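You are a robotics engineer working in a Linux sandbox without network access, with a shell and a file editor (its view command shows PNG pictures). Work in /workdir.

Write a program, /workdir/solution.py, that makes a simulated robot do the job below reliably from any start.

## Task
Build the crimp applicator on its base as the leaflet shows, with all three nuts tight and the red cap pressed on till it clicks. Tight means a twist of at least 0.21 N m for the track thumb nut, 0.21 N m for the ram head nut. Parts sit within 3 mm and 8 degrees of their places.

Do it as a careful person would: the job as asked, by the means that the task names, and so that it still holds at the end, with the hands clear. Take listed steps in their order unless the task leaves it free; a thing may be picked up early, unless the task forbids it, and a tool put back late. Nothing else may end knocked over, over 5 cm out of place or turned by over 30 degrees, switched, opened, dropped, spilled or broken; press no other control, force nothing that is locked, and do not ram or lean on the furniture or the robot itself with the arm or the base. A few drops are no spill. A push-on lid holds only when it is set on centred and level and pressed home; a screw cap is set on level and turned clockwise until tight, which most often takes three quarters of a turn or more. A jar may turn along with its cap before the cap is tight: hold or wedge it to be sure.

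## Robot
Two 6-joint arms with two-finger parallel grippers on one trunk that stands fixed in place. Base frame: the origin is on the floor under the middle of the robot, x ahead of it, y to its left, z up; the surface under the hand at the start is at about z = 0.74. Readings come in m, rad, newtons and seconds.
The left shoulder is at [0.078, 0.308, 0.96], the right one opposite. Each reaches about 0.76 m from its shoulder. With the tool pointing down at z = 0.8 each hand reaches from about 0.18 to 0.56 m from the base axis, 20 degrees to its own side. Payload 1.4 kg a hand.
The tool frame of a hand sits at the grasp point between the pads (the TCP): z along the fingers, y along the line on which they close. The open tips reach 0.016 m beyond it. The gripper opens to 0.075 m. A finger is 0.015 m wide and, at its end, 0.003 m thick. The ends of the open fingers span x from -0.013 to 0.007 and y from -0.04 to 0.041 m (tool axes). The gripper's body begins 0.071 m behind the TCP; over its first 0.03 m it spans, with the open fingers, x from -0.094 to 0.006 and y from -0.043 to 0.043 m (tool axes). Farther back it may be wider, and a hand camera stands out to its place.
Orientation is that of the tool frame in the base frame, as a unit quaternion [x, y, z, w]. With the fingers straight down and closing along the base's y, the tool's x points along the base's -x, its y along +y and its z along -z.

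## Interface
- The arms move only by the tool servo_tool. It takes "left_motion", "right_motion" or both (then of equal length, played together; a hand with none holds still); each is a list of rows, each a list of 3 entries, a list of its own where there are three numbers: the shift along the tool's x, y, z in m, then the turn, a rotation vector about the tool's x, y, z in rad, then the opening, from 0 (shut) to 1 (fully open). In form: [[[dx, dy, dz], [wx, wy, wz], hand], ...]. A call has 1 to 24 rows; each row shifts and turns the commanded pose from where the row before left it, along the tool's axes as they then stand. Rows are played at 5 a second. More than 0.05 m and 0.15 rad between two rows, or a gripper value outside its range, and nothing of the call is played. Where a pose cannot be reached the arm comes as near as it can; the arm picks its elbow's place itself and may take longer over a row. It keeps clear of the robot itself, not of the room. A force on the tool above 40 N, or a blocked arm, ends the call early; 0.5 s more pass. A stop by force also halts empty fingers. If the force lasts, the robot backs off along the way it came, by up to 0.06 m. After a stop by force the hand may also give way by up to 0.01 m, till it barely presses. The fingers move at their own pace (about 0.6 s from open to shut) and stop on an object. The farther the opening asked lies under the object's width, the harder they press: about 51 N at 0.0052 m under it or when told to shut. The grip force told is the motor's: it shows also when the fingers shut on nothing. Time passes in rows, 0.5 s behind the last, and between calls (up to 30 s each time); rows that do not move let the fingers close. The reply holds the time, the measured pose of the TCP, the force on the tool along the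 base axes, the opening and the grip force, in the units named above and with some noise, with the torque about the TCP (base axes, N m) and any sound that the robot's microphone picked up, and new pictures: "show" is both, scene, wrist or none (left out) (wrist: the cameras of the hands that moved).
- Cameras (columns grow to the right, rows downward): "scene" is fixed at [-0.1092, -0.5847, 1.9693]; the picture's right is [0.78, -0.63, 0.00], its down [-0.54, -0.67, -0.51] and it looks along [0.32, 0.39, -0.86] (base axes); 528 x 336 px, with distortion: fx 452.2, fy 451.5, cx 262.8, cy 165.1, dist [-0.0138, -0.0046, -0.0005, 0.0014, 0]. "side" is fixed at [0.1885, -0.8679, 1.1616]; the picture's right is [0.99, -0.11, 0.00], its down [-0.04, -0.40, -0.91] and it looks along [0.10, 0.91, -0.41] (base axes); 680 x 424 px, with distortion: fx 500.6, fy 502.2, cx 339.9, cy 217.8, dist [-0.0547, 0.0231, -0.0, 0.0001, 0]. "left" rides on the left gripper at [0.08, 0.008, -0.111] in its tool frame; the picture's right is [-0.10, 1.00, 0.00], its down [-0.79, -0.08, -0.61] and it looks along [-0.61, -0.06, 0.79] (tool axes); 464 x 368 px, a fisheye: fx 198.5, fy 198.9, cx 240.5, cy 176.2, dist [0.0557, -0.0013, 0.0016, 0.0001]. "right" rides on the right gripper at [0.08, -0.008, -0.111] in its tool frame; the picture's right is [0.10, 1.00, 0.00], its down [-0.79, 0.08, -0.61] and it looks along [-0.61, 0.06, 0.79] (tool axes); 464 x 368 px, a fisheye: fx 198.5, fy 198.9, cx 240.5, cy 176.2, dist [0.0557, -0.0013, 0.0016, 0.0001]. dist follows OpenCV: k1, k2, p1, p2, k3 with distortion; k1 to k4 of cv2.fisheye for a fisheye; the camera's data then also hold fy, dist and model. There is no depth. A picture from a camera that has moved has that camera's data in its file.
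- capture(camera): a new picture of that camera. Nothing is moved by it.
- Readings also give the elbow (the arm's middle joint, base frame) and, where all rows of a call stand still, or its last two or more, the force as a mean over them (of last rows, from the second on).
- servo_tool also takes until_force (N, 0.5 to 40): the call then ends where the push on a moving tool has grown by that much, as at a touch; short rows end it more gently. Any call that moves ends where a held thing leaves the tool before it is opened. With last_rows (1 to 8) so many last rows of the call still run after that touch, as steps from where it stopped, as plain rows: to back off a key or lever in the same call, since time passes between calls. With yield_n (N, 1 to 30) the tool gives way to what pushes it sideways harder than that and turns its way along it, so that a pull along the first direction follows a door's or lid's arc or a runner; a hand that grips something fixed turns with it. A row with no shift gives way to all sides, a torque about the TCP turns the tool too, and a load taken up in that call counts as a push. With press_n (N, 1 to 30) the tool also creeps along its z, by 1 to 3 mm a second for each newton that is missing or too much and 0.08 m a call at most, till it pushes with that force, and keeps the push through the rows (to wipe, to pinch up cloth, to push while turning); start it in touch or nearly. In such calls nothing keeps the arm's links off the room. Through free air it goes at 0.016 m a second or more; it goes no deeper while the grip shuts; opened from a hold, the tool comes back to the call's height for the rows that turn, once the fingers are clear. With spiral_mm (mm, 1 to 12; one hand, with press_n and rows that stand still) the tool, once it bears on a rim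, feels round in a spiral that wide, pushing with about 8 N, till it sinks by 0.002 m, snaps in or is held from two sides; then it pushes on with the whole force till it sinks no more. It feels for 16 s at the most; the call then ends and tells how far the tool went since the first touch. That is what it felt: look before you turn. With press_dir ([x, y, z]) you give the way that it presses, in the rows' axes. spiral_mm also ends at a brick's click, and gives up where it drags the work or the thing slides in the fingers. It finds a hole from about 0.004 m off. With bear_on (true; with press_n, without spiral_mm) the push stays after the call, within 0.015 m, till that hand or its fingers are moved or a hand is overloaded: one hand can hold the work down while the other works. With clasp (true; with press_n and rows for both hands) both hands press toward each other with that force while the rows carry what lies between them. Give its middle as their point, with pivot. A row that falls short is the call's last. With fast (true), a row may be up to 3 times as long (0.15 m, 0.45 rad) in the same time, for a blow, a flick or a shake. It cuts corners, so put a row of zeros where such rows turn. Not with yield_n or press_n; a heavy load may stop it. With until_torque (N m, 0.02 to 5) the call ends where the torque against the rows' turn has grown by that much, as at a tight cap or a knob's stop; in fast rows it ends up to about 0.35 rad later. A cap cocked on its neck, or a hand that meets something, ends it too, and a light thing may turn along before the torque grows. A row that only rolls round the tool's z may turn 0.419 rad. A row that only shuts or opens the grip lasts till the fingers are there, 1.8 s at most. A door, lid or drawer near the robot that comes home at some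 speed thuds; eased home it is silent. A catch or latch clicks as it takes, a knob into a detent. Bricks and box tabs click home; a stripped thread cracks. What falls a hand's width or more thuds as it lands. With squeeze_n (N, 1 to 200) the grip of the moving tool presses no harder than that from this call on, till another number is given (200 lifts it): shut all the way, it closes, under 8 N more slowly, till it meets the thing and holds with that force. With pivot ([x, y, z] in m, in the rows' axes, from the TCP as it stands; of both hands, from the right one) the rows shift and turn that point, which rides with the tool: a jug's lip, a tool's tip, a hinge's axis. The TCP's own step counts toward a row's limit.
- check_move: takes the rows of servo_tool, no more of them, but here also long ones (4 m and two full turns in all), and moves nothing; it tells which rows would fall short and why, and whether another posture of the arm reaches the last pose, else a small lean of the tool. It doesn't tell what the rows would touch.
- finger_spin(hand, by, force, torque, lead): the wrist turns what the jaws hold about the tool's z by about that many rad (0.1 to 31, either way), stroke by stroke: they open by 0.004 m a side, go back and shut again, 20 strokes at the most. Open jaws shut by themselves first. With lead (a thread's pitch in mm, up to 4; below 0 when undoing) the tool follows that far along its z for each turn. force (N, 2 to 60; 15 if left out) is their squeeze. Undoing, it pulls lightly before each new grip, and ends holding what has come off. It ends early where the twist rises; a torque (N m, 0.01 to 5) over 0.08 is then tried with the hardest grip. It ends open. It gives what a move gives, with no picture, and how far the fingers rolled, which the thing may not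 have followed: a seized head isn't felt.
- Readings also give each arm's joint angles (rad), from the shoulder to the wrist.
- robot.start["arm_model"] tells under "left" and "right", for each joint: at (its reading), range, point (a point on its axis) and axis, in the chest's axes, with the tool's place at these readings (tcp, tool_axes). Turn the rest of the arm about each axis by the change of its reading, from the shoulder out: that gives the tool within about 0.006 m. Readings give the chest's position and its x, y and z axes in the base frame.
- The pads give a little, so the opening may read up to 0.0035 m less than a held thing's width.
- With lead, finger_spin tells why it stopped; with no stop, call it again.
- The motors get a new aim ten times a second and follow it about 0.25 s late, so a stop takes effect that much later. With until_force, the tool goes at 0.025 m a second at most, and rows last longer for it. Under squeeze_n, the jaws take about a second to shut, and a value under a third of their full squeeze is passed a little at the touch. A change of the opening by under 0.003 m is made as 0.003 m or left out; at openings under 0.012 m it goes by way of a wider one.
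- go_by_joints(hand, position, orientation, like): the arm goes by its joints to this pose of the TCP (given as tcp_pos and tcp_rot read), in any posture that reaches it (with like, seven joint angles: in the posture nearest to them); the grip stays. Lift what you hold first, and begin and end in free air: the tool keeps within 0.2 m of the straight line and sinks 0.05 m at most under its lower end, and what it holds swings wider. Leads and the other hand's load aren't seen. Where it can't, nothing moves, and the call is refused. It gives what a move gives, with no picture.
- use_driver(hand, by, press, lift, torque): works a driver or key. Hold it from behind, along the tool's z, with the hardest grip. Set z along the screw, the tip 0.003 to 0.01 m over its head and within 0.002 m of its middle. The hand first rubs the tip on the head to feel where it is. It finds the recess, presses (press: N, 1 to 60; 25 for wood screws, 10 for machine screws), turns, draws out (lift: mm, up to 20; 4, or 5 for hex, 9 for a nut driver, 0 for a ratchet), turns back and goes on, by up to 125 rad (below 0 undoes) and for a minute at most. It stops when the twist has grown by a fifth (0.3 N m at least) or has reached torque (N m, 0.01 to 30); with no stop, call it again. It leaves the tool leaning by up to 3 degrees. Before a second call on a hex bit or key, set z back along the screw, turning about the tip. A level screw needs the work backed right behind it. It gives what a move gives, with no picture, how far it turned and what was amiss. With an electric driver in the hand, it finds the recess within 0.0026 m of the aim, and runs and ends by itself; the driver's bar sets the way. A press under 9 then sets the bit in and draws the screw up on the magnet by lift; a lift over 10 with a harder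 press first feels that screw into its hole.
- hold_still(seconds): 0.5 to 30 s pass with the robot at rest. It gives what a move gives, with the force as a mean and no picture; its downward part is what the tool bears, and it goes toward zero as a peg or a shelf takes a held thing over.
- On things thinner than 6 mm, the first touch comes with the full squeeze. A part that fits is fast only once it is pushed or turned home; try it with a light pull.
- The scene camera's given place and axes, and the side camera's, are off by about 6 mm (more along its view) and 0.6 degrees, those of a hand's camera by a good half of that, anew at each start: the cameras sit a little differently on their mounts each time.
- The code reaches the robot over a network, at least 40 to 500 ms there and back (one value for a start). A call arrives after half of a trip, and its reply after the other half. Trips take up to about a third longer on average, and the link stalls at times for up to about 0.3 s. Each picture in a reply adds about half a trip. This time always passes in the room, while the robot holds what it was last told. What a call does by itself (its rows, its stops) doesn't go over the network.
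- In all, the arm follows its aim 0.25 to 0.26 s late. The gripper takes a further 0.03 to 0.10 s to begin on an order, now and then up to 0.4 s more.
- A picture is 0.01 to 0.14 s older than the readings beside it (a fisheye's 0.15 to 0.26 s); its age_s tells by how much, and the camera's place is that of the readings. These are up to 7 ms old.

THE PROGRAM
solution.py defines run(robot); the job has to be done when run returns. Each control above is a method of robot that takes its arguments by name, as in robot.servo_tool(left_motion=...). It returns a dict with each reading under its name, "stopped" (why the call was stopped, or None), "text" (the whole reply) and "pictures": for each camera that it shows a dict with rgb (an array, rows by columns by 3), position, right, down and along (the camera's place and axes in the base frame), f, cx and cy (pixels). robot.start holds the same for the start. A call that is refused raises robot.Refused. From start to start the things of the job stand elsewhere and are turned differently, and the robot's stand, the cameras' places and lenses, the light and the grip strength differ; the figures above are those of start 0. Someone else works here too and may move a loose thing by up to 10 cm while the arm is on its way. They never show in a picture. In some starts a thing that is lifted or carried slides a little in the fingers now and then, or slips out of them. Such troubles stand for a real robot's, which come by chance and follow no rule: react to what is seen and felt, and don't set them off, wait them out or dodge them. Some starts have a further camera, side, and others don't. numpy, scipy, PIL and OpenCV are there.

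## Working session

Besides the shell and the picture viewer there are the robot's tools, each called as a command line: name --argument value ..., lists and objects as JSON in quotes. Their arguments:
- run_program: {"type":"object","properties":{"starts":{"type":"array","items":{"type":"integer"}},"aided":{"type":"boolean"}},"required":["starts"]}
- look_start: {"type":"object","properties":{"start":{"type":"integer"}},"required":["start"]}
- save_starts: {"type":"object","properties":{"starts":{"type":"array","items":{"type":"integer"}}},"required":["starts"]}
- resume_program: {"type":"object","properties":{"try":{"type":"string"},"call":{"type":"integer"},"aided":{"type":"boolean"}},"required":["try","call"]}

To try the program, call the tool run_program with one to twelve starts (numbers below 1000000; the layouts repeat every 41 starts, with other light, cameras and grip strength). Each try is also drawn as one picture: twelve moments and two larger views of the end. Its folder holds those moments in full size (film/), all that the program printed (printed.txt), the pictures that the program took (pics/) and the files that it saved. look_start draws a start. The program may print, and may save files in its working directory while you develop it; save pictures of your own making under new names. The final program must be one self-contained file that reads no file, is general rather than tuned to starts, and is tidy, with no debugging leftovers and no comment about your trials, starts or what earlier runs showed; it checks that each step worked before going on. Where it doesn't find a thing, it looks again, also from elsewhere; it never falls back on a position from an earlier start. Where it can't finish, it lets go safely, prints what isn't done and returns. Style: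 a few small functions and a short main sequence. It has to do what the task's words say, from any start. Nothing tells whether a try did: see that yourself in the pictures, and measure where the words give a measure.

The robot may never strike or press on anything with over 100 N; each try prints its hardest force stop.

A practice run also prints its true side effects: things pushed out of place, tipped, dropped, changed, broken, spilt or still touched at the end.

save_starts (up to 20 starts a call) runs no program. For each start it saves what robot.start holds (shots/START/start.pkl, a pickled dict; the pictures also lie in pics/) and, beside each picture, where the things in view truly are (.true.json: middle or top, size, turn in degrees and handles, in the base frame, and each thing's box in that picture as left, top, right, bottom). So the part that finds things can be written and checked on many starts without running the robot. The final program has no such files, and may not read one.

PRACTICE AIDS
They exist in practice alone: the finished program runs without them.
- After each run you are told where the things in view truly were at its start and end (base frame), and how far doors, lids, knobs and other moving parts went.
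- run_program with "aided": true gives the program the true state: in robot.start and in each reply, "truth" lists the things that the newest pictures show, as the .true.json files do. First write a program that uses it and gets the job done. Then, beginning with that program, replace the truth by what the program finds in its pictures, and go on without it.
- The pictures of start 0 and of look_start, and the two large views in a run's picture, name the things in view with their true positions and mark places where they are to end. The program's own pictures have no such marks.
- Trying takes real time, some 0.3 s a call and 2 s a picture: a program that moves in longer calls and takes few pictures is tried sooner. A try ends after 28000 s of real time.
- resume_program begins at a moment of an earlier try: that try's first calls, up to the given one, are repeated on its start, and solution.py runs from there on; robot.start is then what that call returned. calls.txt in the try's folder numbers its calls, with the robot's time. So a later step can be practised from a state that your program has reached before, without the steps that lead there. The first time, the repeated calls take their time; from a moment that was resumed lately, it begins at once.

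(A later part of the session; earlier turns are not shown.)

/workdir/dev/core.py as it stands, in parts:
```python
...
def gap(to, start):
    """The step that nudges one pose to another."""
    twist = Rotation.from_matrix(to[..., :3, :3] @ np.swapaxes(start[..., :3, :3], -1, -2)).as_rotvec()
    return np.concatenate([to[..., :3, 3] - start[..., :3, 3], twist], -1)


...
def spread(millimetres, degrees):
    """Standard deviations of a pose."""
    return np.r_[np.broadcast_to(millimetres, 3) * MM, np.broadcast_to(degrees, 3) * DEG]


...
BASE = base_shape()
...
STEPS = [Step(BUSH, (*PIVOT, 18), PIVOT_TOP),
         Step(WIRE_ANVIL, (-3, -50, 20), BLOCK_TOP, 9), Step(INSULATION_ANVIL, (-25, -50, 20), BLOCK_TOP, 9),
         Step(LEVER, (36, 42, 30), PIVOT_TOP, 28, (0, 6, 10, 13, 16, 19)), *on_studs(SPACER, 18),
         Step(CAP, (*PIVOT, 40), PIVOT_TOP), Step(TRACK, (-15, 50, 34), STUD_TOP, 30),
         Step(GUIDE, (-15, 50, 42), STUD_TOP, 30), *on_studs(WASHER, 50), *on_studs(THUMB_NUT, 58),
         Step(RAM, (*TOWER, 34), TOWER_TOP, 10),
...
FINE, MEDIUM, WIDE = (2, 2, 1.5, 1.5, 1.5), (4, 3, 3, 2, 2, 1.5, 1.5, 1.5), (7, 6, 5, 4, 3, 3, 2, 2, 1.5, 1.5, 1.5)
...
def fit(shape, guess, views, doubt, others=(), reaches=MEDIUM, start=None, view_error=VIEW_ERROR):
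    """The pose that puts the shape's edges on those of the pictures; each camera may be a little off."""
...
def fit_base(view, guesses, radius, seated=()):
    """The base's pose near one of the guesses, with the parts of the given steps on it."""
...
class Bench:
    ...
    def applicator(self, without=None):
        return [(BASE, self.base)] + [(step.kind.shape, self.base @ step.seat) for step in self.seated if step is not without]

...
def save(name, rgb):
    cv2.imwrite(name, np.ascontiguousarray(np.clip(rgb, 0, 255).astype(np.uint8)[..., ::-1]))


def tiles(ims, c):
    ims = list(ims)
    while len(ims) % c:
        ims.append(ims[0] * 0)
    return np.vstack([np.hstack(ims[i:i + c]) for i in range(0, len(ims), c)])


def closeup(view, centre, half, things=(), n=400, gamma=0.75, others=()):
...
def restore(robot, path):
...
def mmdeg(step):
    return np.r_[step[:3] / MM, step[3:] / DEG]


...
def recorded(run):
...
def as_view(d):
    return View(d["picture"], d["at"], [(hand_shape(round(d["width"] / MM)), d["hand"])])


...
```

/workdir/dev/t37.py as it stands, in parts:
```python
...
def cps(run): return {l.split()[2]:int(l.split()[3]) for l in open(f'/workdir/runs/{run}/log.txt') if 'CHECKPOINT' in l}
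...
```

```bash
cd /workdir; cat src/m_mounting.py; cat src/f_calibrate.py
```

```text
# ---------------------------------------------------------------- setting a held part on its pins or in its slot

CATCH, SCATTER = 1.1 * MM, 0.8 * MM
LEANING_DEPTH = 6.9  # a leaning lever this far down has caught both its pins, and settles when let go of
RAM_SAG = shift(TOWER[0] * MM, 0, 55 * MM) @ turn("y", -0.9 * DEG) @ shift(-TOWER[0] * MM, 0, -55 * MM)
WIND_UP = FRICTION * np.array([-2.5, -2.5, -0.5, 1, 1, 0])[:, None]


def stud_base(bench, step, view):
    """The base's pose as the view has it; for the parts that go on the ram, as the ram tells it, which has some play."""
    base = bench.see_base(view)
    if step.entry < RAM_TOP:
        return base
    others = [(shape, base @ inverse(bench.base) @ at) for shape, at in bench.applicator(RAM_STEP)]
    base = base @ RAM_SAG
    found = fit(RAM.shape, base @ RAM_STEP.seat, [view], spread((0.4, 0.4, 0.3), (0.5, 0.5, 1.3)), others)
    note("  ram", round(found.support, 2), found.count, mmdeg(gap(found.at, base @ RAM_STEP.seat)))
    return found.at @ inverse(RAM_STEP.seat) if found.support > 0.3 else base


class Mounting:
    """A held part on its way into its place. Heights are those of its underside over the table, in mm."""

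    def __init__(self, bench, arm, step, spin):
        self.bench, self.arm, self.step, self.spin, self.part = bench, arm, step, spin, arm.load
        self.base, self.belief, self.landings = bench.base, np.ones(700), []

    def hand_for(self, height, offset=(0, 0, 0)):
        over = shift(offset[0], offset[1], (height - self.step.place[2]) * MM) @ self.step.seat @ turn("z", offset[2])
        return self.base @ over @ self.spin @ inverse(self.part.in_hand)

    @property
    def pose(self):
        return inverse(self.base @ self.step.seat) @ self.arm.hand @ self.part.in_hand @ inverse(self.spin)

    @property
    def height(self):
        return self.pose[2, 3] / MM + self.step.place[2]

    @property
    def offset(self):
        return np.r_[self.pose[:2, 3], heading(self.pose)]

    def measure(self):
        """Finds the base and the held part in one picture, so that the arm's own errors drop out."""
        arm, view = self.arm, self.arm.look()
        self.base = stud_base(self.bench, self.step, view)
        others = [(shape, self.base @ inverse(self.bench.base) @ at) for shape, at in self.bench.applicator()]
        fit_held(arm, view, others)
        show(view, self.part.shape, arm.hand @ self.part.in_hand, [(BASE, self.base)])
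        held_truth(arm, self.base)

    def peck(self, offset, force=4.0):
        """Brings every joint to its angle from the same side, then lowers the part by the shoulder alone."""
        arm, goal = self.arm, self.hand_for(self.step.entry, offset)
        joints = arm.reach(goal)
        joints = arm.reach(goal @ inverse(arm.hand_at(joints, 1.0)) @ arm.hand_at(joints))
        aim = arm.aim_for(joints)
        lower = aim + SHOULDER * (FRICTION[1] + np.array([-0.5, 0, 0.4])[:, None] * DEG)
        press = lower[-1] + arm.strain(joints, -force * UP)
        if not arm.send([*(aim - 0.7 * DEG * SHOULDER + WIND_UP), *lower, press], rest=1):
            raise Trouble("the part met something hard")
        arm.pass_through(joints - DEG)
        arm.read(arm.reply)

    @property
    def leans(self):
        return self.spin[2, 2] ** 2 < 0.995

    @property
    def depth(self):
        return self.step.entry - self.height

    @property
    def is_home(self):
        return self.height < self.step.place[2] + 2.5

    def seen_depth(self):
        """How far the part is in by the camera, which the arm's give does not deceive."""
        base = self.base
        with contextlib.suppress(Surprise):
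            self.measure()
        depth, self.base = self.depth, base
        note("  depth by camera %.1f" % depth)
        return depth

    def is_in(self):
        """Whether the part has found its hole. A nut sinks only as far as the thread's beginning."""
        if self.part.kind not in NUTS:
            return self.depth >= 6.5 or (self.depth > 2 and self.seen_depth() > 2.8)
        dropped = len(self.landings) > 0 and self.depth > max(np.median(self.landings), -2.5) + 3.3
        return dropped or (self.depth > 2.4 and self.seen_depth() > 2.3)

    def enter(self):
        """Pecks where the hole is likeliest to be, given the pecks that failed, till the part sinks in."""
        span = 0 if self.part.kind.is_round else self.step.span * MM
        ray = self.base[:3, :3].T @ (self.arm.hand @ self.arm.mount)[:3, 2]
        rng = np.random.default_rng(0)
        errors = np.vstack([np.diag([0.6 * MM, 0.6 * MM, 0.6 * DEG * (span > 0)]), 1.3 * MM * ray * [1, 1, 0]])
        holes = rng.normal(size=(len(self.belief), 4)) @ errors * rng.choice([1, 1, 2.2], (len(self.belief), 1))

        def chance(aims, blur):
            apart = aims[..., None, :] - holes
            miss = np.hypot(np.abs(apart[..., 0]) + np.abs(apart[..., 2]) * span, apart[..., 1])
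            return 0.9 / (1 + np.exp(np.minimum((miss - CATCH) / blur, 50)))

        self.belief, drift = np.sqrt(self.belief), np.zeros(3)
        for count in range(1, 9):
            aim = holes[(chance(holes, 0.6 * SCATTER) @ self.belief).argmax()]
            self.peck(aim - drift)
            note("  peck aim", aim / (MM, MM, DEG), "got", self.offset / (MM, MM, DEG), "h %.1f" % (self.height - self.step.entry), "F", self.arm.force)
            if self.is_in() or self.height > self.step.entry + 6:
                return self.height < self.step.entry and norm(self.offset[:2]) < 7 * MM
            miss = self.offset - aim
            self.landings.append(self.depth)
            drift += miss * (0.8 if norm(miss[:2]) > 3 * MM else 1 / (count + 1))
            self.belief *= 1 - chance(self.offset, 0.25 * MM)
        return False

    def sink(self, height, offset, force=4.0, shake=0):
        path = self.arm.straight(self.hand_for(self.height, offset), self.hand_for(max(height, self.step.place[2]), offset), 4 * MM)
        if not shake:
            self.arm.follow(path, free=False, rest=0)
        self.arm.bear(path[-1], -force * UP, shake)
        note("  lower", self.offset / (MM, MM, DEG), "h %.1f" % (self.height - self.step.place[2]), "F", self.arm.force)

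    def lower(self):
        """Takes the part down its pins or slot, shaking it past what it catches on. Tells if it got well in."""
        entry, seat, offset = self.step.entry, self.step.place[2], self.offset
        for shake in (0, 1):
            if self.depth < 9:
                self.sink(entry - 12, offset, shake=shake)
        if self.depth < 9 and self.seen_depth() < 5.5:
            return False
        if not self.is_home:
            self.sink(seat, offset)
        for shake, share in ((1, 0), (2, -0.5)):
            if not self.is_home:
                height = self.height
                self.arm.glide(self.hand_for(min(height + 4, entry - 6), share * offset), free=False, rest=0)
                self.sink(height - 6 * shake, share * offset, 4.0 + 2 * shake, shake)
                if not self.is_home and self.height < height - 4:
                    self.sink(seat, share * offset)
        return True

    def press_home(self):
        """Pushes ever harder till the part is heard to snap on."""
        for force in (5, 8, 11, 15, 19, 24):
            if "snap" not in self.arm.heard:
                self.arm.bear(self.arm.reach(self.hand_for(self.step.place[2], self.offset)), -force * UP)
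                note("  press", force, self.offset / (MM, MM, DEG), "h %.1f" % (self.height - self.step.place[2]), "F", self.arm.force)
        if "snap" not in self.arm.heard:
            raise Trouble(f"the {self.part.kind.name} does not click")

    def come_over(self):
        """Brings the part over its place, by way of a look from above all that stands on the base."""
        arm, hover = self.arm, self.step.entry + HOVER
        rise = max(carry(at, shape.vertices)[:, 2].max() for shape, at in self.bench.applicator()) - TABLE_Z - hover * MM
        self.bench.call_on(arm)
        if rise > 0:
            arm.travel(arm.exits(arm.reach(self.hand_for(hover)))[int(rise > 0.02)], self.bench.obstacles(arm))
            self.measure()
        arm.travel(arm.joints_for(self.hand_for(hover)), self.bench.obstacles(arm))

    def go_up(self):
        with contextlib.suppress(Trouble):
            self.arm.glide(raised(self.arm.hand, (self.step.entry + HOVER - self.height) * MM), pace=5 * MM, free=False)

    def go_in(self, last_try):
        """Puts the part in from over its place. Tells whether it can be let go of."""
        self.measure()
        if not self.enter():
            return False
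        if self.part.kind is CAP:
            self.press_home()
        if self.part.kind in (CAP, *NUTS):
            return True
        if not self.lower():
            return False
        enough = LEANING_DEPTH if self.leans else self.step.entry - self.step.place[2] - 3
        return self.is_home or self.seen_depth() > (min(8.5, enough) if last_try else enough)

    def run(self):
        """Puts the part in and lets go of it. Tells whether it was felt to reach its seat."""
        self.arm.heard = ""
        self.come_over()
        try:
            for attempt in range(3):
                if attempt:
                    self.go_up()
                    self.arm.glide(self.hand_for(self.step.entry + HOVER), pace=5 * MM)
                if self.go_in(attempt == 2):
                    break
            else:
                raise Trouble(f"the {self.part.kind.name} does not go in")
        except Trouble:
            self.go_up()
            raise
        felt_home = self.is_home
        self.bench.seated.append(self.step)
        self.bench.turns = 0.0
        let_go(self.arm, LEAVING_SLACK)
        return felt_home


def seat_fits(bench, step, view, rise):
    """The part's fits in the view: so far over its seat, and at steps higher up on its pins or in its slot."""
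    base = stud_base(bench, step, view)
    seat, others = raised(base @ step.seat, rise), [(shape, base @ inverse(bench.base) @ at) for shape, at in bench.applicator(step)]
    fits = [fit(step.kind.shape, raised(seat, height * MM), [view], spread((0.4, 0.4, 0.8), (1.5, 1.5, 1.5)), others, (3, 2, 2, 1.5, 1.5))
            for height in (0, *np.arange(5, step.entry - step.place[2] + 4, 2.5))]
    note("  seat", fits[0].count, mmdeg(gap(fits[0].at, seat)), "like %.2f" % fits[0].likeness, np.array([each.support for each in fits]))
    show(view, step.kind.shape, fits[0].at)
    return fits


def check_seat(bench, arm, step, felt_home, rise=0.0):
    """Makes sure by the camera that the part sits in its place; if it does not, it counts as loose again."""
    centre, views, fits = step.kind.centre(bench.base @ step.seat), [], []
    for number in range(4):
        views.append(look_at(arm, bench, centre, [view.eye for view in views], step) if number else arm.look())
        with contextlib.suppress(Surprise):
            row = seat_fits(bench, step, views[-1], rise)
            if row[0].count > 15:
                fits.append(row)
                low, *highs = np.mean([[each.support * (each.count > 15) for each in row] for row in fits], 0)
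                if low > (max(0.25, max(highs) - 0.08) if felt_home else max(0.3, *highs)) and row[0].likeness > 0.35:
                    return
    if not fits:
        raise Surprise("the base is not where it was")
    caught = max(highs) > max(low + (0.15 if felt_home else 0.05), 0.28)
    if caught or max(row[0].likeness for row in fits) < (0.25 if felt_home else 0.4):
        bench.seated.remove(step)
        bench.loose.append(Part(step.kind, fits[-1][1 + np.argmax(highs)].at, float(caught), level=False))
        raise (Trouble if caught else Surprise)(f"the {step.kind.name} is not in its seat")


# ---------------------------------------------------------------- finding the base and tuning the arms on it

def top_view(view, xs, ys, height):
    """The picture laid flat on a level plane, rows along x; NaN where the plane is not seen."""
    points = np.stack(np.broadcast_arrays(xs[:, None], ys, height), -1)
    pixels = view.project(points)
    shown = view.within(pixels)
    shown[shown] = ~hidden(view.eye, points[shown], placed_planes(view.riders), -4 * MM)
    return np.where(shown[..., None], sample(view.image, pixels), np.nan)


def patches(views, shape, tint, low, high):
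    """Poses at which the pictures show a patch of the tint like the shape's plate, the likeliest first."""
    cell = 4 * MM
    xs, ys = (np.arange(a, b, cell) for a, b in zip(low, high))
    greys = np.log(np.array([top_view(view, xs, ys, TABLE_Z + shape.corners[0][:, 2].max()) for view in views]) + 5) @ tint
    counts = np.isfinite(greys).sum(0)
    grey = np.nansum(greys, 0) / np.maximum(counts, 1)
    grey = np.where(counts, np.clip(grey - np.median(grey[counts > 0]), -0.1, 0.6), 0).astype(np.float32)
    grid = np.stack(np.meshgrid(*[np.arange(-55, 56) * cell] * 2, indexing="ij"), -1)
    found = []
    for yaw in np.arange(-30, 31, 3) * DEG:
        local = grid @ turn("z", yaw)[:2, :2]
        outside = [np.maximum(local - each.max(0)[:2], each.min(0)[:2] - local).max(-1) for each in shape.corners]
        inner = (outside[0] < 0) & np.all([each > 8 * MM for each in outside[1:]], 0)
        outer = (outside[0] > 0) & (outside[0] < 25 * MM)
        scores = cv2.filter2D(grey, -1, inner / inner.sum() - 0.7 * outer / outer.sum(), borderType=cv2.BORDER_CONSTANT)
        i, j = np.unravel_index(scores.argmax(), scores.shape)
        found.append((scores.max(), shift(xs[i], ys[j], TABLE_Z) @ turn("z", yaw)))
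    return [at for _, at in sorted(found, key=lambda item: -item[0])[:4]]


def fit_base(view, guesses, radius, seated=()):
    """The base's pose near one of the guesses, with the parts of the given steps on it."""
    def screens(at):
        return [(step.kind.shape, at @ step.seat) for step in seated]

    doubt, zooms = spread(15, 4), (0,) if radius < 15 else (-0.09, -0.045, 0, 0.045, 0.09)
    guesses = [pose(zoom * (guess[:3, 3] - view.eye)) @ guess for guess in guesses for zoom in zooms]
    starts = [view.slid(BASE, guess, radius, screens(guess)) for guess in guesses]
    fits = [fit(BASE, start, [view], doubt, screens(start), WIDE, view_error=spread(0.02, 0.01)) for start in starts]
    best = max(fits, key=lambda found: found.support)
    return fit(BASE, best.at, [view], doubt, screens(best.at), MEDIUM, view_error=spread(0.2, 0.07))


def on_table(at):
    return shift(*at[:2, 3], TABLE_Z) @ turn("z", heading(at))


def tuning_postures(arm, base, things, count):
    """Postures, as unlike each other as can be, from which the camera has a good view of the base."""
    hands = lookouts(arm.sign)
    keep = (norm((hands @ arm.mount)[:, :3, 3] - base[:3, 3]) < 0.32) & (hands[:, 2, 3] > TABLE_Z + 0.15)
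    hands = hands[keep & (hands[:, 2, 2] < -0.6) & (arm.sign * (hands[:, 1, 3] - base[1, 3]) < 0.08)][:1500]
    hands = hands[carry(hands, hand_with_camera(75).vertices)[..., 2].min(1) > TABLE_Z + 0.135]
    hands = hands[(arm.would_see(hands, carry(base, BASE.points[::25])).mean(1) > 0.85) & (arm.room(hands) > 0.03)]
    joints = arm.joints_for(hands)
    joints = joints[(joints[:, 2] > 0.7) & (arm.bulk(joints, things) >= 15 * MM)]
    chosen = [arm.joints]
    for _ in range(min(count, len(joints))):
        apart = norm((joints[:, None] - chosen) * [2, 2, 1.5, 1, 1.5, 0.6]).min(1)
        chosen.append(joints[apart.argmax()])
    note("tuning from", len(joints))
    return shortest_tour(chosen[0], chosen[1:])


def shortest_tour(start, postures):
    tour = [start]
    while postures:
        tour.append(postures.pop(int(np.argmin(norm(np.array(postures) - tour[-1])))))
    return tour[1:]


def root(information):
    values, vectors = np.linalg.eigh((information + information.T) / 2)
    return (vectors * np.sqrt(np.maximum(values, 0))).T


def tune(sightings, fingers, base):
    """Sets the arms' tunings so that all their sightings agree on one level base. Returns it and the misses."""
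    arms = [arm for arm in sightings if sightings[arm]]
    data = [[np.array(column) for column in zip(*sightings[arm])] for arm in arms]

    def level_base(values):
        return nudged(base, [values[0], values[1], 0, 0, 0, values[2]])

    def misses(values):
        for arm, tuning, (joints, slack, seen, _) in zip(arms, values[3:].reshape(-1, 30), data):
            cameras = arm.hand_at(joints, slack, tuning) @ nudged(arm.told_mount, tuning[24:])
            yield gap(cameras @ seen, level_base(values))

    def residuals(values):
        parts = [values[:3]]
        for arm, tuning, miss, (*_, weights) in zip(arms, values[3:].reshape(-1, 30), misses(values), data):
            at_work = np.array([-0.3 * arm.sign, 0.5, 1.4, 1.24, 0, 0])
            astray = gap(arm.hand_at(at_work, 0.0, tuning), raised(forward(arm.sign, at_work), 2 * MM))[:3]
            parts += [(tuning - USUAL_TUNING) / TUNING_DOUBT, astray / (2.4 * MM), (weights @ miss[..., None]).ravel()]
            if arm in fingers:
                seen, weight = fingers[arm]
                parts.append(weight @ gap(nudged(arm.told_mount, tuning[24:]) @ seen, np.eye(4)))
        return np.concatenate(parts)

    values = least_squares(residuals, np.concatenate([np.zeros(3)] + [arm.tuning for arm in arms]), loss="soft_l1",
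                           f_scale=2, x_scale=np.r_[0.01, 0.01, 0.02, np.tile(TUNING_DOUBT, len(arms))], ftol=1e-4).x
    for arm, tuning in zip(arms, values[3:].reshape(-1, 30)):
        arm.tuning = tuning
    return level_base(values), np.vstack(list(misses(values)))


def fit_fingers(arm, views):
    """The hand's pose in the camera's frame, from its fingers' edges, and how firmly they tell it."""
    shape, copies = hand_shape(75), [view.moved(arm.mount) for view in views]
    starts = [view.slid(shape, np.eye(4), 16, twists=(0,)) for view in copies[:3]]
    found = max((fit(shape, np.eye(4), copies, spread(3.5, 0.5), (), WIDE, start, spread(0.02, 0.01)) for start in starts),
                key=lambda found: found.support)
    note(arm.side, "fingers", gap(found.at, np.eye(4)) * 1e3, found.support)
    blur = inverse(np.eye(6) + found.information * spread(0.3, 0.2) ** 2) @ found.information
    return inverse(arm.mount) @ found.at, root(blur)


def park(arm, things):
    goal = PARKED + [-0.45 * arm.sign, 0, 0, 0, 0, 0]
    if norm(arm.joints - goal) > 0.1:
        arm.travel(goal, things)


def search_base(arm, things, seated=(), guesses=()):
    """Looks for the base from high over the middle of the table. Returns the view and the fit."""
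    for x, pitch, yaw in ((0.38, -24, 0), (0.42, -37, 0), (0.41, -24, 0.3), (0.35, -22, -0.3), (0.44, -34, 0.6)):
        hand = shift(x, -0.07 * arm.sign, 0.95) @ turn("z", yaw * arm.sign) @ turn("y", pitch * DEG) @ FINGERS_DOWN
        arm.travel(arm.joints_for(hand), things)
        view = arm.look()
        found = fit_base(view, [*guesses, *patches([view], BASE, (0, 0, -1), (0.22, -0.36), (0.8, 0.4))], 22, seated)
        note("search", found.support, found.likeness, found.count, found.at[:3, 3])
        if found.support > GOOD_BASE:
            return view, found
    raise Trouble("the base is not to be seen")


GOOD_BASE = 0.25


def calibrate(arms):
    """Tunes both arms on the base and returns its pose; starts afresh if the base is moved meanwhile."""
    room = [(TABLE, shift(z=TABLE_Z)), (TRUNK, np.eye(4))]
    for arm in arms:
        arm.anchor(arm.aim)
        park(arm, room)
    for _ in range(4):
        sightings, fingers, base = {arm: [] for arm in arms}, {}, None
        for arm, count in ((arms[0], 9), (arms[1], 9), (arms[0], 0)):
            view, found = search_base(arm, room, guesses=[] if base is None else [base])
            base = on_table(found.at) if base is None else base
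            things, views = room + [(BASE, base), (LEAFLET, base)], []
            for joints in [None] + tuning_postures(arm, base, things, count):
                if joints is not None:
                    arm.travel(joints, things)
                    view = arm.look()
                    found = fit_base(view, [base], 20 if len(views) < 5 else 8)
                note(arm.side, round(found.support, 2), found.count, gap(found.at, base) * 1e3) if found.support < 0.35 else None
                views.append(view)
                if found.support > GOOD_BASE:
                    sightings[arm].append((arm.joints, arm.slack, inverse(view.at) @ found.at, root(found.information)))
                    if len(views) == 3:
                        fingers[arm] = fit_fingers(arm, views)
                    base, misses = tune(sightings, fingers, base)
            park(arm, things)
        for _ in range(2):
            if norm(misses[:, :3]).max() > 2.5 * MM:
                arm, number = [(arm, i) for arm in arms for i in range(len(sightings[arm]))][norm(misses[:, :3]).argmax()]
                note("outlier", arm.side, number, norm(misses[:, :3]).max())
                del sightings[arm][number]
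                base, misses = tune(sightings, fingers, base)
        note("misses", norm(misses[:, :3]) * 1e3)
        if min(len(seen) for seen in sightings.values()) >= 8 and norm(misses[:, :3]).max() < 2.5 * MM:
            return base
    raise Trouble("the arms could not be tuned on the base")
```

```bash
cd /workdir; grep -n "stopped\|TROUBLE" runs/048_start34/log.txt | cut -c1-330; grep -n -B6 -A3 "stopped" runs/048_start34/log.txt | cut -c1-220 | head -60; cat dev/ed.py; cat dev/lt.py
```

```text
95: 295 TROUBLE the base is not where it was 
349: 746 stopped: stopped in row 2 (left hand): the torque grew by the amount asked; the commanded pose is now the measured one []
351: 751 stopped: stopped in row 5 (left hand): the torque grew by the amount asked; the commanded pose is now the measured one []
353: 758 stopped: stopped in row 5 (left hand): the torque grew by the amount asked; the commanded pose is now the measured one []
399: 916 stopped: stopped in row 6 (left hand): the torque grew by the amount asked; the commanded pose is now the measured one []
401: 922 stopped: stopped in row 4 (left hand): the torque grew by the amount asked; the commanded pose is now the measured one []
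403: 928 stopped: stopped in row 4 (left hand): the torque grew by the amount asked; the commanded pose is now the measured one []
487:1053 TROUBLE the base is not where it was 
572:1227 stopped: None ["left hand out of reach, approached as far as the arm can: row 1 (row 1: the arm can't take that pose from this posture; short by 0.0 m and 0.052 rad)"]
573:1228 TROUBLE the head nut is not between the fingers 
601:1372 stopped: None ["left hand out of reach, approached as far as the arm can: row 1 (row 1: the arm can't take that pose from this posture; short by 0.0 m and 0.052 rad)"]
602:1373 TROUBLE the head nut is not between the fingers 
630:1528 stopped: stopped in row 5 (left hand): the torque grew by the amount asked; the commanded pose is now the measured one []
632:1536 stopped: stopped in row 5 (left hand): the torque grew by the amount asked; the commanded pose is now the measured one []
634:1541 stopped: stopped in row 3 (left hand): the torque grew by the amount asked; the commanded pose is now the measured one []
343- 714    stroke 120 total 4.34 0 [-0.02 -2.8  -1.36] w 26.6 [-7.2 -0.6 -0.7] [-0.01, -0.38, 0.07]
344- 720    stroke 120 total 4.67 0 [-0.16 -1.72 -1.98] w 25.5 [-2.2 -1.2  0.5] [0.11, -0.33, 0.13]
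345- 724    stroke 120 total 5.00 0 [ 2.   -2.66  0.68] w 26.6 [-3.  -0.4  1.3] [0.17, -0.3, 0.07]
346- 730    stroke 120 total 5.34 0 [ 0.56 -2.43 -3.18] w 26.6 [ 0.8 -1.2  0.5] [0.09, -0.31, 0.08]
347- 736    stroke 120 total 5.67 0 [ 2.34 -2.08 -0.81] w 25.8 [-3.9 -0.3  0.2] [0.14, -0.13, 0.05]
348- 742    stroke 120 total 6.00 0 [ 1.72 -2.92 -2.37] w 26.6 [-5.9  0.1  1. ] [0.12, -0.44, 0.14]
349: 746 stopped: stopped in row 2 (left hand): the torque grew by the amount asked; the commanded pose is now the measured one []
350- 747    stroke 10 total 6.03 1 [-0.65  0.22 -0.27] w 25.8 [0.9 0.7 1.1] [-0.26, -0.15, -0.04]
351: 751 stopped: stopped in row 5 (left hand): the torque grew by the amount asked; the commanded pose is now the measured one []
352- 752    stroke 11 total 6.06 2 [ 0.45  1.53 -0.42] w 25.5 [ 1.1 -0.7 -0.9] [-0.05, -0.04, 0.03]
353: 758 stopped: stopped in row 5 (left hand): the torque grew by the amount asked; the commanded pose is now the measured one []
354- 760    stroke 10 total 6.09 3 [ 0.27  1.62 -2.1 ] w 25.5 [ 2.2 -0.5  0.7] [0.11, 0.2, 0.01]
355- 762   base 0.39 426 [ 1.82  0.06  0.78  0.19 -0.26  0.  ]
356- 762   seat 92 [-0.11  0.19 -0.3  -1.12 -0.14 -0.  ] like 0.70 [0.49 0.11 0.15 0.13 0.1  0.1 ]
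--
393- 875    stroke 105 total 4.36 0 [-1.21 -2.42 -1.42] w 26.6 [-6.2  1.4  1.8] [-0.15, -0.09, 0.07]
394- 882    stroke 104 total 4.65 0 [-0.58 -1.58 -1.49] w 26.6 [-1.5  0.1  2.5] [-0.14, 0.13, 0.06]
395- 888    stroke 105 total 4.94 0 [-0.91 -1.13 -1.11] w 26.3 [ 0.3  0.5 -0.5] [-0.13, 0.31, 0.06]
396- 893    stroke 105 total 5.23 0 [-0.79 -0.97 -0.95] w 25.8 [-5.5  1.1  1.7] [-0.14, -0.18, 0.04]
397- 901    stroke 105 total 5.52 0 [-1.   -3.14 -1.39] w 25.8 [-6.9  1.8  0.2] [-0.12, -0.3, 0.03]
398- 908    stroke 105 total 5.81 0 [-1.04 -1.82 -0.56] w 25.8 [-4.8  1.2  0.8] [-0.1, -0.07, 0.08]
399: 916 stopped: stopped in row 6 (left hand): the torque grew by the amount asked; the commanded pose is now the measured one []
400- 918    stroke 78 total 6.03 1 [-0.57 -0.76  0.25] w 25.8 [-2.2 -0.2 -0.3] [-0.02, -0.03, 0.04]
401: 922 stopped: stopped in row 4 (left hand): the torque grew by the amount asked; the commanded pose is now the measured one []
402- 923    stroke 5 total 6.04 2 [ 2.16  1.36 -1.13] w 25.5 [ 1.5 -1.2 -0.3] [0.08, 0.02, 0.04]
403: 928 stopped: stopped in row 4 (left hand): the torque grew by the amount asked; the commanded pose is now the measured one []
404- 930    stroke 7 total 6.06 3 [2.28 1.17 2.85] w 25.5 [ 4.3 -1.7  0. ] [0.09, 0.08, 0.02]
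405- 932   base 0.38 503 [ 1.17  0.27  1.09  0.18 -0.6   0.17]
406- 932   seat 98 [-0.06  0.05 -0.22 -0.27  0.84  0.  ] like 0.73 [0.44 0.14 0.27 0.29 0.1  0.11]
--
566-1209   peck aim [-0.86 -0.44  0.  ] got [ 0.33 -1.42 -0.06] h -4.5 F [-1.3 -1.   3.4]
567-1212 screw left 300.0 375.0 tilt 45.00000000000002
568-1216   base first 0.27 131 [ 1.05  1.43  0.01  0.15 -0.05  0.24]
569-1217   base 0.31 131 [ 0.77  1.54  0.28  0.03 -0.04  0.11]
570-1217   ram 0.31 67 [-0.01 -0.04 -0.01  0.1  -0.15  0.27]
571-1225    stroke 75 total 0.21 0 [-0.04 -2.92  4.06] w 26.3 [-4.5  1.4  2.2] [-0.12, -0.01, 0.05]
572:1227 stopped: None ["left hand out of reach, approached as far as the arm can: row 1 (row 1: the arm can't take that pose from this posture; short by 0.0 m and 0.052 rad)"]
573-1228 TROUBLE the head nut is not between the fingers 
574-1228 STEP 19 head nut attempt 1
575-1234 search 0.43988777897271275 0.6343570978668099 269 [0.59 0.07 0.74]
--
595-1326    stroke 75 total 2.08 0 [ 0.28 -2.66 -1.22] w 26.9 [-3.4  0.2  1.3] [-0.04, -0.08, 0.05]
596-1334    stroke 75 total 2.29 0 [ 0.3  -3.46 -1.94] w 26.9 [-3.8  0.5  0.8] [-0.16, -0.02, 0.09]
597-1343    stroke 75 total 2.50 0 [ 0.89 -3.25 -1.08] w 26.9 [-0.3 -0.6  1.9] [-0.07, -0.06, 0.08]
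598-1352    stroke 75 total 2.71 0 [ 0.75 -3.34 -0.19] w 26.6 [ 0.  -0.8  1.9] [-0.07, 0.08, 0.07]
599-1361    stroke 75 total 2.91 0 [ 0.43 -3.24 -2.36] w 26.6 [-4.4  2.1  0.8] [-0.03, -0.05, 0.08]
600-1370    stroke 75 total 3.12 0 [ 0.28 -2.74 -2.85] w 26.6 [-3.9  0.7 -0.5] [-0.04, -0.08, 0.06]
601:1372 stopped: None ["left hand out of reach, approached as far as the arm can: row 1 (row 1: the arm can't take that pose from this posture; short by 0.0 m and 0.052 rad)"]
602-1373 TROUBLE the head nut is not between the fingers 
603-1373 STEP 19 head nut attempt 2
604-1378 search 0.42492971769074256 0.6175652480706936 328 [0.59 0.07 0.74]
--
624-1472    stroke 75 total 4.99 0 [ 0.86 -2.36 -1.52] w 26.9 [-1.5  1.5  1.7] [-0.04, -0.02, 0.04]
625-1482    stroke 75 total 5.20 0 [ 1.34 -4.41  0.4 ] w 26.6 [ 2.2 -0.3  2.1] [-0.08, 0.06, 0.05]
626-1492    stroke 75 total 5.41 0 [ 0.84 -2.99 -0.56] w 26.6 [-2.6  1.2  1. ] [-0.07, -0.01, 0.03]
627-1502    stroke 75 total 5.61 0 [ 0.81 -2.55 -0.91] w 26.6 [-1.  -0.9  0.7] [-0.11, 0.06, 0.07]
628-1512    stroke 75 total 5.82 0 [ 1.28 -2.61 -0.09] w 26.3 [-3.4  0.8  0.9] [-0.1, -0.01, 0.03]
629-1521    stroke 75 total 6.03 0 [ 0.8  -3.66 -0.3 ] w 26.6 [-1.1 -0.6  0.7] [-0.12, 0.01, 0.07]
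630:1528 stopped: stopped in row 5 (left hand): the torque grew by the amount asked; the commanded pose is now the measured one []
631-1530    stroke 27 total 6.10 1 [ 3.14 -1.09  2.07] w 26.3 [ 0.  -0.6 -0.3] [-0.05, -0.05, -0.02]
def sub(path, old, new, count=1):
    path='/workdir/src/'+path+'.py' if '/' not in path else path
    s=open(path).read()
    assert old in s, (path, old[:80])
    open(path,'w').write(s.replace(old,new,count))
def cut(path, start, end, new):
    path='/workdir/src/'+path+'.py' if '/' not in path else path
    s=open(path).read()
    i=s.index(start); j=len(s) if end is None else s.index(end,i)
    open(path,'w').write(s[:i]+new+s[j:])
import sys,subprocess,re
# only the steps that were not plain sailing
for l in subprocess.run(['python','/workdir/dev/ls.py',sys.argv[1]],capture_output=True,text=True).stdout.split('\n'):
    l=re.sub(r' (h\.\d*|E\d+|B0\.\d+|~)(?= |$)','',l)
    l=re.sub(r'( p(?= |$))+',lambda m:' p%d'%(len(m[0])//2),l)
    n=sum(map(int,re.findall(r' p(\d+)',l)))
    if '!!' in l or '=====' in l or 'END' in l or n>8 or 'TOUCH' in l or 'RAKE' in l or l.count(' s0')>1 or re.match(r'\d+ \d+\.[1-9]',l) or l.count(' L')>3 or l.count('DOWN')>1: print(l)
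```

```bash
cd /workdir; sed -n '88,100p;480,492p' runs/048_start34/log.txt | cut -c1-220; cat src/d_vision.py
```

```text
 286    reach [ 1.05 -0.7  -2.15 -0.12  0.01  0.1 ] [-1.6 -0.5  1. ]
 287    reach [ 1.11 -0.79 -1.86 -0.1  -0.01  0.1 ] [-2.1 -1.8  1.3]
 288   shut [ 0.92 -0.56 -1.7  -0.19 -0.03  0.1 ] width 19.0 of 20.0
 289   held 0.56 like 0.78 91 [-0.59  0.17  0.37 -0.16  0.12  0.16]
 291   lifted [-2.55 -0.76 28.12 -0.22  0.93  0.02] [-0.2 -0.3 -1.6] w 19.0
 295   base first 0.1 540 [-0.74 -3.12 -0.12 -0.11  0.1   0.25]
 295   base 0.15 533 [-3.66 -2.38  1.52 -0.02 -0.04  0.23]
 295 TROUBLE the base is not where it was 
 295 STEP 3 feed lever attempt 1
 301 search 0.3538832973284429 0.43874020266842534 385 [0.59 0.07 0.74]
 302   held 0.57 like 0.81 91 [ 0.02 -0.07 -0.27 -0.04  0.06  0.05]
 305   not at rest [-0.02 -0.04 -0.84  0.31 -0.02  0.11]
 306   base first 0.14 524 [-0.16 -2.18  0.37 -0.5  -0.36  0.32]
1046    reach [ 0.08 -1.27  0.67  0.02 -0.25 -0.05] [-1.6  2.   0.6]
1046   shut [ 0.11 -1.18  0.73  0.22  0.12 -0.11] width 40.3 of 41.7
1048   slid? 0.42/0.76 0.42/0.76 [-0.15 -0.02 -0.49  0.05 -0.96 -0.09]
1048   held 0.42 like 0.76 99 [-0.37 -0.04 -0.13  0.06 -0.82 -0.05]
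1049   lifted [-4.29  4.43 24.85  1.18  1.04  0.08] [ 0.6 -0.3 -2.8] w 40.3
1052   base first 0.22 241 [-1.05 -2.08  1.19  0.05 -0.22  0.18]
1052   base 0.23 240 [-1.6  -2.01  1.7   0.08 -0.05  0.1 ]
1053 TROUBLE the base is not where it was 
1053 STEP 16 wire dial attempt 1
1056   not at rest [-0.01 -0.12  0.55 -0.06  0.01  0.01]
1060 search 0.3840811616801915 0.5468644399491568 315 [0.59 0.07 0.74]
1062   slid? 0.27/0.60 0.31/0.54 [-7.86 -0.02 -4.31 -0.05 -0.72  0.07]
1062   held 0.27 like 0.60 98 [-0.22  0.15 -0.14  0.04  1.18 -0.01]


# ---------------------------------------------------------------- pictures and edge fitting

VIEW_ERROR = spread(0.3, 0.1)
PIXEL_ERROR = 0.6
FINE, MEDIUM, WIDE = (2, 2, 1.5, 1.5, 1.5), (4, 3, 3, 2, 2, 1.5, 1.5, 1.5), (7, 6, 5, 4, 3, 3, 2, 2, 1.5, 1.5, 1.5)


def sample(image, pixels):
    flat = pixels.astype(np.float32).reshape(len(pixels), -1, 2)
    return cv2.remap(image, flat, None, cv2.INTER_LINEAR).reshape(pixels.shape[:-1] + image.shape[2:])


def camera_pose(picture):
    u, _, v = np.linalg.svd(np.array([picture["right"], picture["down"], picture["along"]], float).T)
    return pose(picture["position"], u @ v)


class View:
    """A fisheye picture, the camera's pose, and the things that ride in front of it."""

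    def __init__(self, picture, at, riders=()):
        self.image = cv2.GaussianBlur(picture["rgb"].astype(np.float32), (0, 0), 0.6)
        self.focal, self.centre = np.array([picture["f"], picture["fy"]]), np.array([picture["cx"], picture["cy"]])
        self.lens = np.r_[np.ravel(picture["dist"])[::-1], 1]
        self.at, self.riders = at, list(riders)

    @property
    def eye(self):
        return self.at[:3, 3]

    def moved(self, at, riders=()):
        view = copy.copy(self)
        view.at, view.riders = at, list(riders)
        return view

    def project(self, points):
        local = (points - self.eye) @ self.at[:3, :3]
        radius = np.hypot(local[..., 0], local[..., 1]) + 1e-12
        angle = np.arctan2(radius, local[..., 2])
        return local[..., :2] * (angle * np.polyval(self.lens, angle ** 2) / radius)[..., None] * self.focal + self.centre

    def rays(self, pixels):
        offsets, angles = (pixels - self.centre) / self.focal, np.linspace(0, 1.6, 200)
        angle = np.interp(norm(offsets), angles * np.polyval(self.lens, angles ** 2), angles)[..., None]
        return np.concatenate([unit(offsets) * np.sin(angle), np.cos(angle)], -1) @ self.at[:3, :3].T

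    def depths(self, things):
        """For each pixel, how far it is to the nearest of the things or riders; 0 outside the picture."""
        pixels = np.dstack(np.meshgrid(*[np.arange(0.5, size, 2) for size in self.image.shape[1::-1]]))
        rays, depths = self.rays(pixels), self.within(pixels) * np.float32(1)
        for shape, at in [*things, *self.riders]:
            for planes, corners in zip(shape.planes @ inverse(at), shape.corners):
                ways = unit(carry(at, corners) - self.eye)
                middle = unit(ways.mean(0))
                some = rays @ middle > (ways @ middle).min() - 0.02
                entries = ray_entries(self.eye, self.eye + rays[some], planes[None], -1.5 * MM)[0]
                depths[some] = np.minimum(depths[some], entries)
        return cv2.erode(cv2.resize(depths, None, fx=2, fy=2, interpolation=cv2.INTER_NEAREST), np.ones((3, 3)))

    def within(self, pixels, rim=4):
        size = np.array(self.image.shape[1::-1]) - 1
        return (norm(pixels - self.centre) < 1.1 * self.focal[0] - rim) & ((pixels > rim) & (pixels < size - rim)).all(-1)

    def visible(self, shape, at, others=()):
        """The shape's edge points and tangents that this view shows, in the shape's frame."""
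        points, tangents = shape.outline(carry(inverse(at), self.eye))
        placed = carry(at, points)
        shown = self.within(self.project(placed))
        shown &= np.abs(np.sum(tangents @ at[:3, :3].T * unit(placed - self.eye), 1)) < 0.95
        shown[shown] = ~hidden(self.eye, placed[shown], placed_planes([(shape, at)]))
        others = [thing for thing in others if self.may_hide(thing, shape, at)]
        riders = [thing for thing in self.riders if thing[0] is not shape]
        for things, slack in ((others, 0.25 * MM), (riders, -0.4 * MM)):
            shown[shown] = ~hidden(self.eye, placed[shown], placed_planes(things), slack)
        return points[shown], tangents[shown]

    def may_hide(self, thing, shape, at):
        rays = [carry(place, each.bounds.mean(0)) - self.eye for each, place in (thing, (shape, at))]
        radii = [norm(np.ptp(each.bounds, axis=0)) / 2 for each in (thing[0], shape)]
        return angle_between(*rays) < np.arcsin(np.minimum(radii / norm(np.array(rays)), 1)).sum()

    def edge_frames(self, points, tangents):
        pixels = self.project(points)
        along = unit(self.project(points + 1e-4 * tangents) - pixels)
        return pixels, along, np.c_[-along[:, 1], along[:, 0]]

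    def match(self, points, tangents, reach):
        """For each edge point: its pixel, normal, the way to the picture's edge along it, and a weight."""
        pixels, along, normals = self.edge_frames(points, tangents)
        offsets = np.arange(-np.ceil(2 * reach) - 2, np.ceil(2 * reach) + 2.1) / 2
        grid = (pixels[:, None, None] + offsets[:, None, None] * normals[:, None, None]
                + np.array([-1.0, 0, 1])[:, None] * along[:, None, None])
        profile = sample(self.image, grid).mean(2)
        slope, offsets = norm(profile[:, 2:] - profile[:, :-2]) / np.sqrt(3), offsets[1:-1]
        inner = slope[:, 1:-1]
        merit = ((inner >= slope[:, 2:]) & (inner > slope[:, :-2])) * np.minimum(inner, 12 + 0.2 * inner)
        merit = merit * np.exp(-0.5 * (offsets[1:-1] / (0.7 * reach)) ** 2)
        rows, best = np.arange(len(points)), merit.argmax(1) + 1
        before, peak, after = slope[rows, best - 1], slope[rows, best], slope[rows, best + 1]
        found = merit.max(1) > 0
        ways = found * (offsets[best] + 0.25 * (before - after) / np.minimum(before - 2 * peak + after, -1e-6))
        return pixels, normals, ways, found * peak ** 2 / (peak ** 2 + 36) / (1 + (ways / (0.25 * reach)) ** 2)

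    def agreement(self, points, tangents):
        """For each edge point: from -1 to 1, how well the picture's shades run along the edge, however faint."""
        pixels, along, normals = self.edge_frames(points, tangents)
        steps = np.array([-1.0, 0, 1])[:, None]
        patch = sample(self.image, pixels[:, None, None] + steps[:, None] * normals[:, None, None] + steps * along[:, None, None])
        across, lengthwise = (norm(np.diff(side[:, ::2], axis=1).mean((1, 2))) for side in (patch, patch.swapaxes(1, 2)))
        slope = np.hypot(across, lengthwise) + 1e-6
        return (across ** 2 - lengthwise ** 2) / (slope * (slope + 3.5))

    def pull(self, points, tangents, origin, reach):
        """The normal equations for nudging edge points onto the picture's edges, and their weights."""
        pixels, normals, ways, weights = self.match(points, tangents, reach)
        moved = self.project(points + 1e-5 * np.eye(3)[:, None]) - pixels
        rates = np.sum(moved * normals, -1).T / 1e-5
        rates = np.c_[rates, np.cross(points - origin, rates)]
        weighted = rates.T * weights / PIXEL_ERROR ** 2
        return weighted @ rates, weighted @ ways, weights

    @cached_property
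    def gradient(self):
        grey = cv2.GaussianBlur(self.image, (0, 0), 1.0).mean(2)
        return np.dstack([cv2.Sobel(grey, -1, 1, 0), cv2.Sobel(grey, -1, 0, 1)]) / 8

    def alignment(self, points, tangents, steps):
        """For each step across the picture: how well the edge points, moved by it, lie along the picture's edges."""
        pixels, along, normals = self.edge_frames(points, tangents)
        slopes = sample(self.gradient, pixels[:, None] + steps)
        across, lengthwise = (np.abs(slopes @ way[:, :, None].astype(np.float32))[..., 0] for way in (normals, along))
        return ((across - lengthwise) / (np.hypot(across, lengthwise) + 3)).mean(0)

    def slid(self, shape, at, radius, others=(), twists=(-2, 0, 2)):
        """The pose, slid and turned across the picture to where its edges agree best."""
        points, tangents = self.visible(shape, at, others)
        if len(points) < 10:
            return at
        points, tangents = points[::1 + len(points) // 250], tangents[::1 + len(points) // 250]
        centre = carry(at, points.mean(0))
        steps = np.stack(np.meshgrid(*[np.arange(-radius, radius + 1.0)] * 2), -1).reshape(-1, 2)
        rates = (self.project(centre + 1e-4 * np.eye(3)) - self.project(centre)).T / 1e-4
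        choices = []
        for twist in twists:
            turned = nudged(pose(centre), np.r_[0, 0, 0, unit(centre - self.eye) * twist * DEG]) @ pose(-centre) @ at
            scores = self.alignment(carry(turned, points), tangents @ turned[:3, :3].T, steps)
            choices.append((scores.max(), pose(np.linalg.pinv(rates) @ steps[scores.argmax()]) @ turned))
        return max(choices, key=lambda choice: choice[0])[1]


@dataclass
class Fit:
    at: np.ndarray
    information: np.ndarray
    support: float   # how sharply the pictures show the edges in their places, from 0 to 1
    likeness: float  # how well the edges run as those of the pictures do, up to 1
    count: int

    @property
    def merit(self):
        return self.support + self.likeness


def fit(shape, guess, views, doubt, others=(), reaches=MEDIUM, start=None, view_error=VIEW_ERROR):
    """The pose that puts the shape's edges on those of the pictures; each camera may be a little off."""
    prior = np.diag(doubt ** -2.0) if doubt.ndim == 1 else doubt
    at = guess if start is None else start
    seen_at, edges = [at] * len(views), [None] * len(views)
    for number, reach in enumerate(reaches):
        total, pull, parts, weights = np.zeros((6, 6)), prior @ gap(guess, at), {}, [np.zeros(0)]
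        for i, view in enumerate(views):
            if number % 3 == 0:
                edges[i] = view.visible(shape, seen_at[i], others)
            points, tangents = edges[i]
            if len(points) > 3:
                stiffness, force, weight = view.pull(carry(seen_at[i], points), tangents @ seen_at[i][:3, :3].T,
                                                     seen_at[i][:3, 3], reach)
                steps = swayed(at, view.at, view_error)
                error = steps @ steps.T
                give, apart = inverse(np.eye(6) + stiffness @ error), gap(seen_at[i], at)
                total += give @ stiffness
                pull += give @ (force + stiffness @ apart)
                parts[i] = error @ give, stiffness, force + stiffness @ apart
                weights.append(weight)
        step = np.linalg.solve(total + prior, pull)
        at = nudged(at, step)
        seen_at = [nudged(at, parts[i][0] @ (parts[i][2] - parts[i][1] @ step)) if i in parts else at
                   for i in range(len(views))]
    weights = np.concatenate(weights)
    likeness = sum(views[i].agreement(carry(seen_at[i], edges[i][0]), edges[i][1] @ seen_at[i][:3, :3].T).sum() for i in parts)
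    return Fit(at, total, *np.array([weights.sum(), likeness]) / max(len(weights), 1), len(weights))


def best_fit(shape, guess, views, steps, others, tries=6, view_error=VIEW_ERROR):
    """The best of several fits that start round about the guess, which may be off by the given steps."""
    prior, starts = inverse(steps @ steps.T), np.random.default_rng(0).normal(size=(tries, 6)) @ steps.T
    starts[0] = 0
    fits = [fit(shape, guess, views, prior, others, MEDIUM, nudged(guess, start), view_error) for start in starts]
    return max(fits, key=lambda found: found.support - 0.004 * gap(found.at, guess) @ prior @ gap(found.at, guess))
```

```bash
cd /workdir; sed -n '100,112p;492,500p' runs/048_start34/log.txt | cut -c1-220; cat > dev/t59.py <<'E'
from t37 import *
run='048_start34'; R=recorded(run); c=cps(run)
ims=[]
for k,name in ((2,'feed lever'),(15,'wire dial')):
    bench=restore(Rb,f'/workdir/runs/{run}/cp_{k}.pkl')
    rs=[d for d in R if c[str(k)]<d['call']<=c[str(k+1)] and d['load']]
    for d in rs[1:6]:
        v=as_view(d); kind=[s.kind for s in STEPS if s.kind.name==d['load'][0]][0]
        v.riders.append((kind.shape,d['hand']@d['load'][1]))
        f=fit(BASE,bench.base,[v],spread(2,.5),bench.applicator()[1:],MEDIUM,view_error=spread(0.02,0.01))
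        g=fit_base(v,[bench.base],8,bench.seated)
        print(d['call'],'%.2f %.2f'%(f.support,f.likeness),mmdeg(gap(f.at,bench.base)),'%.2f %.2f'%(g.support,g.likeness),mmdeg(gap(g.at,bench.base)),g.count)
        ims.append(closeup(v,bench.base[:3,3]+[0,0,0.03],0.12,[(BASE,g.at)],360,others=bench.applicator()[1:]))
save('/workdir/v/a.png',tiles(ims,4))
E
cd dev; OMP_NUM_THREADS=1 python t59.py
```

```text
 306   base first 0.14 524 [-0.16 -2.18  0.37 -0.5  -0.36  0.32]
 306   base 0.29 551 [ 4.86 -1.54  0.79 -0.32 -0.23 -0.01]
 306   held 0.56 like 0.80 91 [ 0.34  0.02 -0.4   0.    0.1  -0.11]
 306   TRUE error [1.22 0.08 1.4 ]
 308   base first 0.12 437 [ 1.08 -0.93  0.83 -0.46 -1.3  -0.49]
 309   base 0.28 419 [ 3.55 -1.82  0.88 -0.72 -0.22  0.26]
 309   held 0.53 like 0.83 90 [-0.03  0.01 -0.17 -0.07 -0.18  0.25]
 309   TRUE error [0.78 0.16 1.49]
 310   peck aim [-0.1  -0.1   0.13] got [-0.33  1.65 -0.14] h -10.1 F [ 4.4 -1.8  4. ]
 312   lower [-0.89  1.36 -0.28] h 8.1 F [0.  0.5 6.6]
 314   lower [-1.17  1.66 -0.14] h 5.6 F [-4.4  0.8  6.5]
 317   lower [-1.06  2.32 -0.11] h 2.6 F [-0.6  1.3  6.4]
 318   base first 0.24 359 [ 0.72 -0.01 -0.22 -0.38  0.29  0.29]
1062   held 0.27 like 0.60 98 [-0.22  0.15 -0.14  0.04  1.18 -0.01]
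1064   not at rest [ 0.    0.03 -0.61  0.01  0.01  0.01]
1066   base 0.39 164 [1.49 0.38 0.1  0.29 0.09 0.18]
1066   ram 0.43 137 [ 0.05  0.07  0.26 -0.05 -0.52 -0.36]
1066   held 0.47 like 0.79 98 [ 0.08 -0.06  0.29 -0.42 -1.18  0.3 ]
1066   TRUE error [0.94 0.73 1.81]
1068   peck aim [-0.03 -0.04  0.  ] got [-1.96  0.08 -0.  ] h -14.0 F [-0.8  0.   3. ]
1073   lower [-0.3  -0.    0.11] h -1.2 F [ 1.3 -0.6  5.6]
1075   base 0.37 279 [ 0.62  0.26  1.02  0.3  -0.2   0.21]
170 0.10 0.16 [-0.74 -3.12 -0.12 -0.11  0.1   0.25] 0.33 0.55 [ 4.59 -3.28  1.07 -0.23 -0.23 -0.01] 547
172 0.35 0.45 [ 0.97  0.69  0.95 -0.16 -0.49  0.33] 0.35 0.44 [ 2.14  0.66  1.18 -0.27 -1.89  0.73] 385
173 0.35 0.45 [ 1.14  0.74  0.71 -0.18 -0.49  0.38] 0.35 0.43 [ 2.6   0.71  0.73 -0.33 -1.95  0.9 ] 380
176 0.14 0.15 [-0.16 -2.18  0.37 -0.5  -0.36  0.32] 0.32 0.55 [ 4.87 -2.17  0.74 -0.09 -0.43  0.03] 559
178 0.12 0.28 [ 1.08 -0.93  0.83 -0.46 -1.3  -0.49] 0.31 0.49 [ 3.57 -2.2   0.91 -0.74 -0.22  0.14] 421
650 0.22 0.39 [-1.05 -2.08  1.19  0.05 -0.22  0.18] 0.38 0.62 [ 3.4  -2.32  0.76  0.31 -0.24  0.25] 266
654 0.36 0.56 [ 1.64 -0.44  0.74 -0.18 -0.43  0.21] 0.38 0.55 [ 2.9  -0.09  2.15  0.07 -2.42  0.74] 315
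655 0.35 0.55 [ 1.72 -0.4   0.67 -0.12 -0.42  0.31] 0.38 0.54 [ 2.91  0.01  1.91  0.14 -2.24  0.9 ] 311
658 0.39 0.60 [1.49 0.38 0.1  0.29 0.09 0.18] 0.40 0.62 [1.58 0.37 0.03 0.34 0.09 0.23] 168
```

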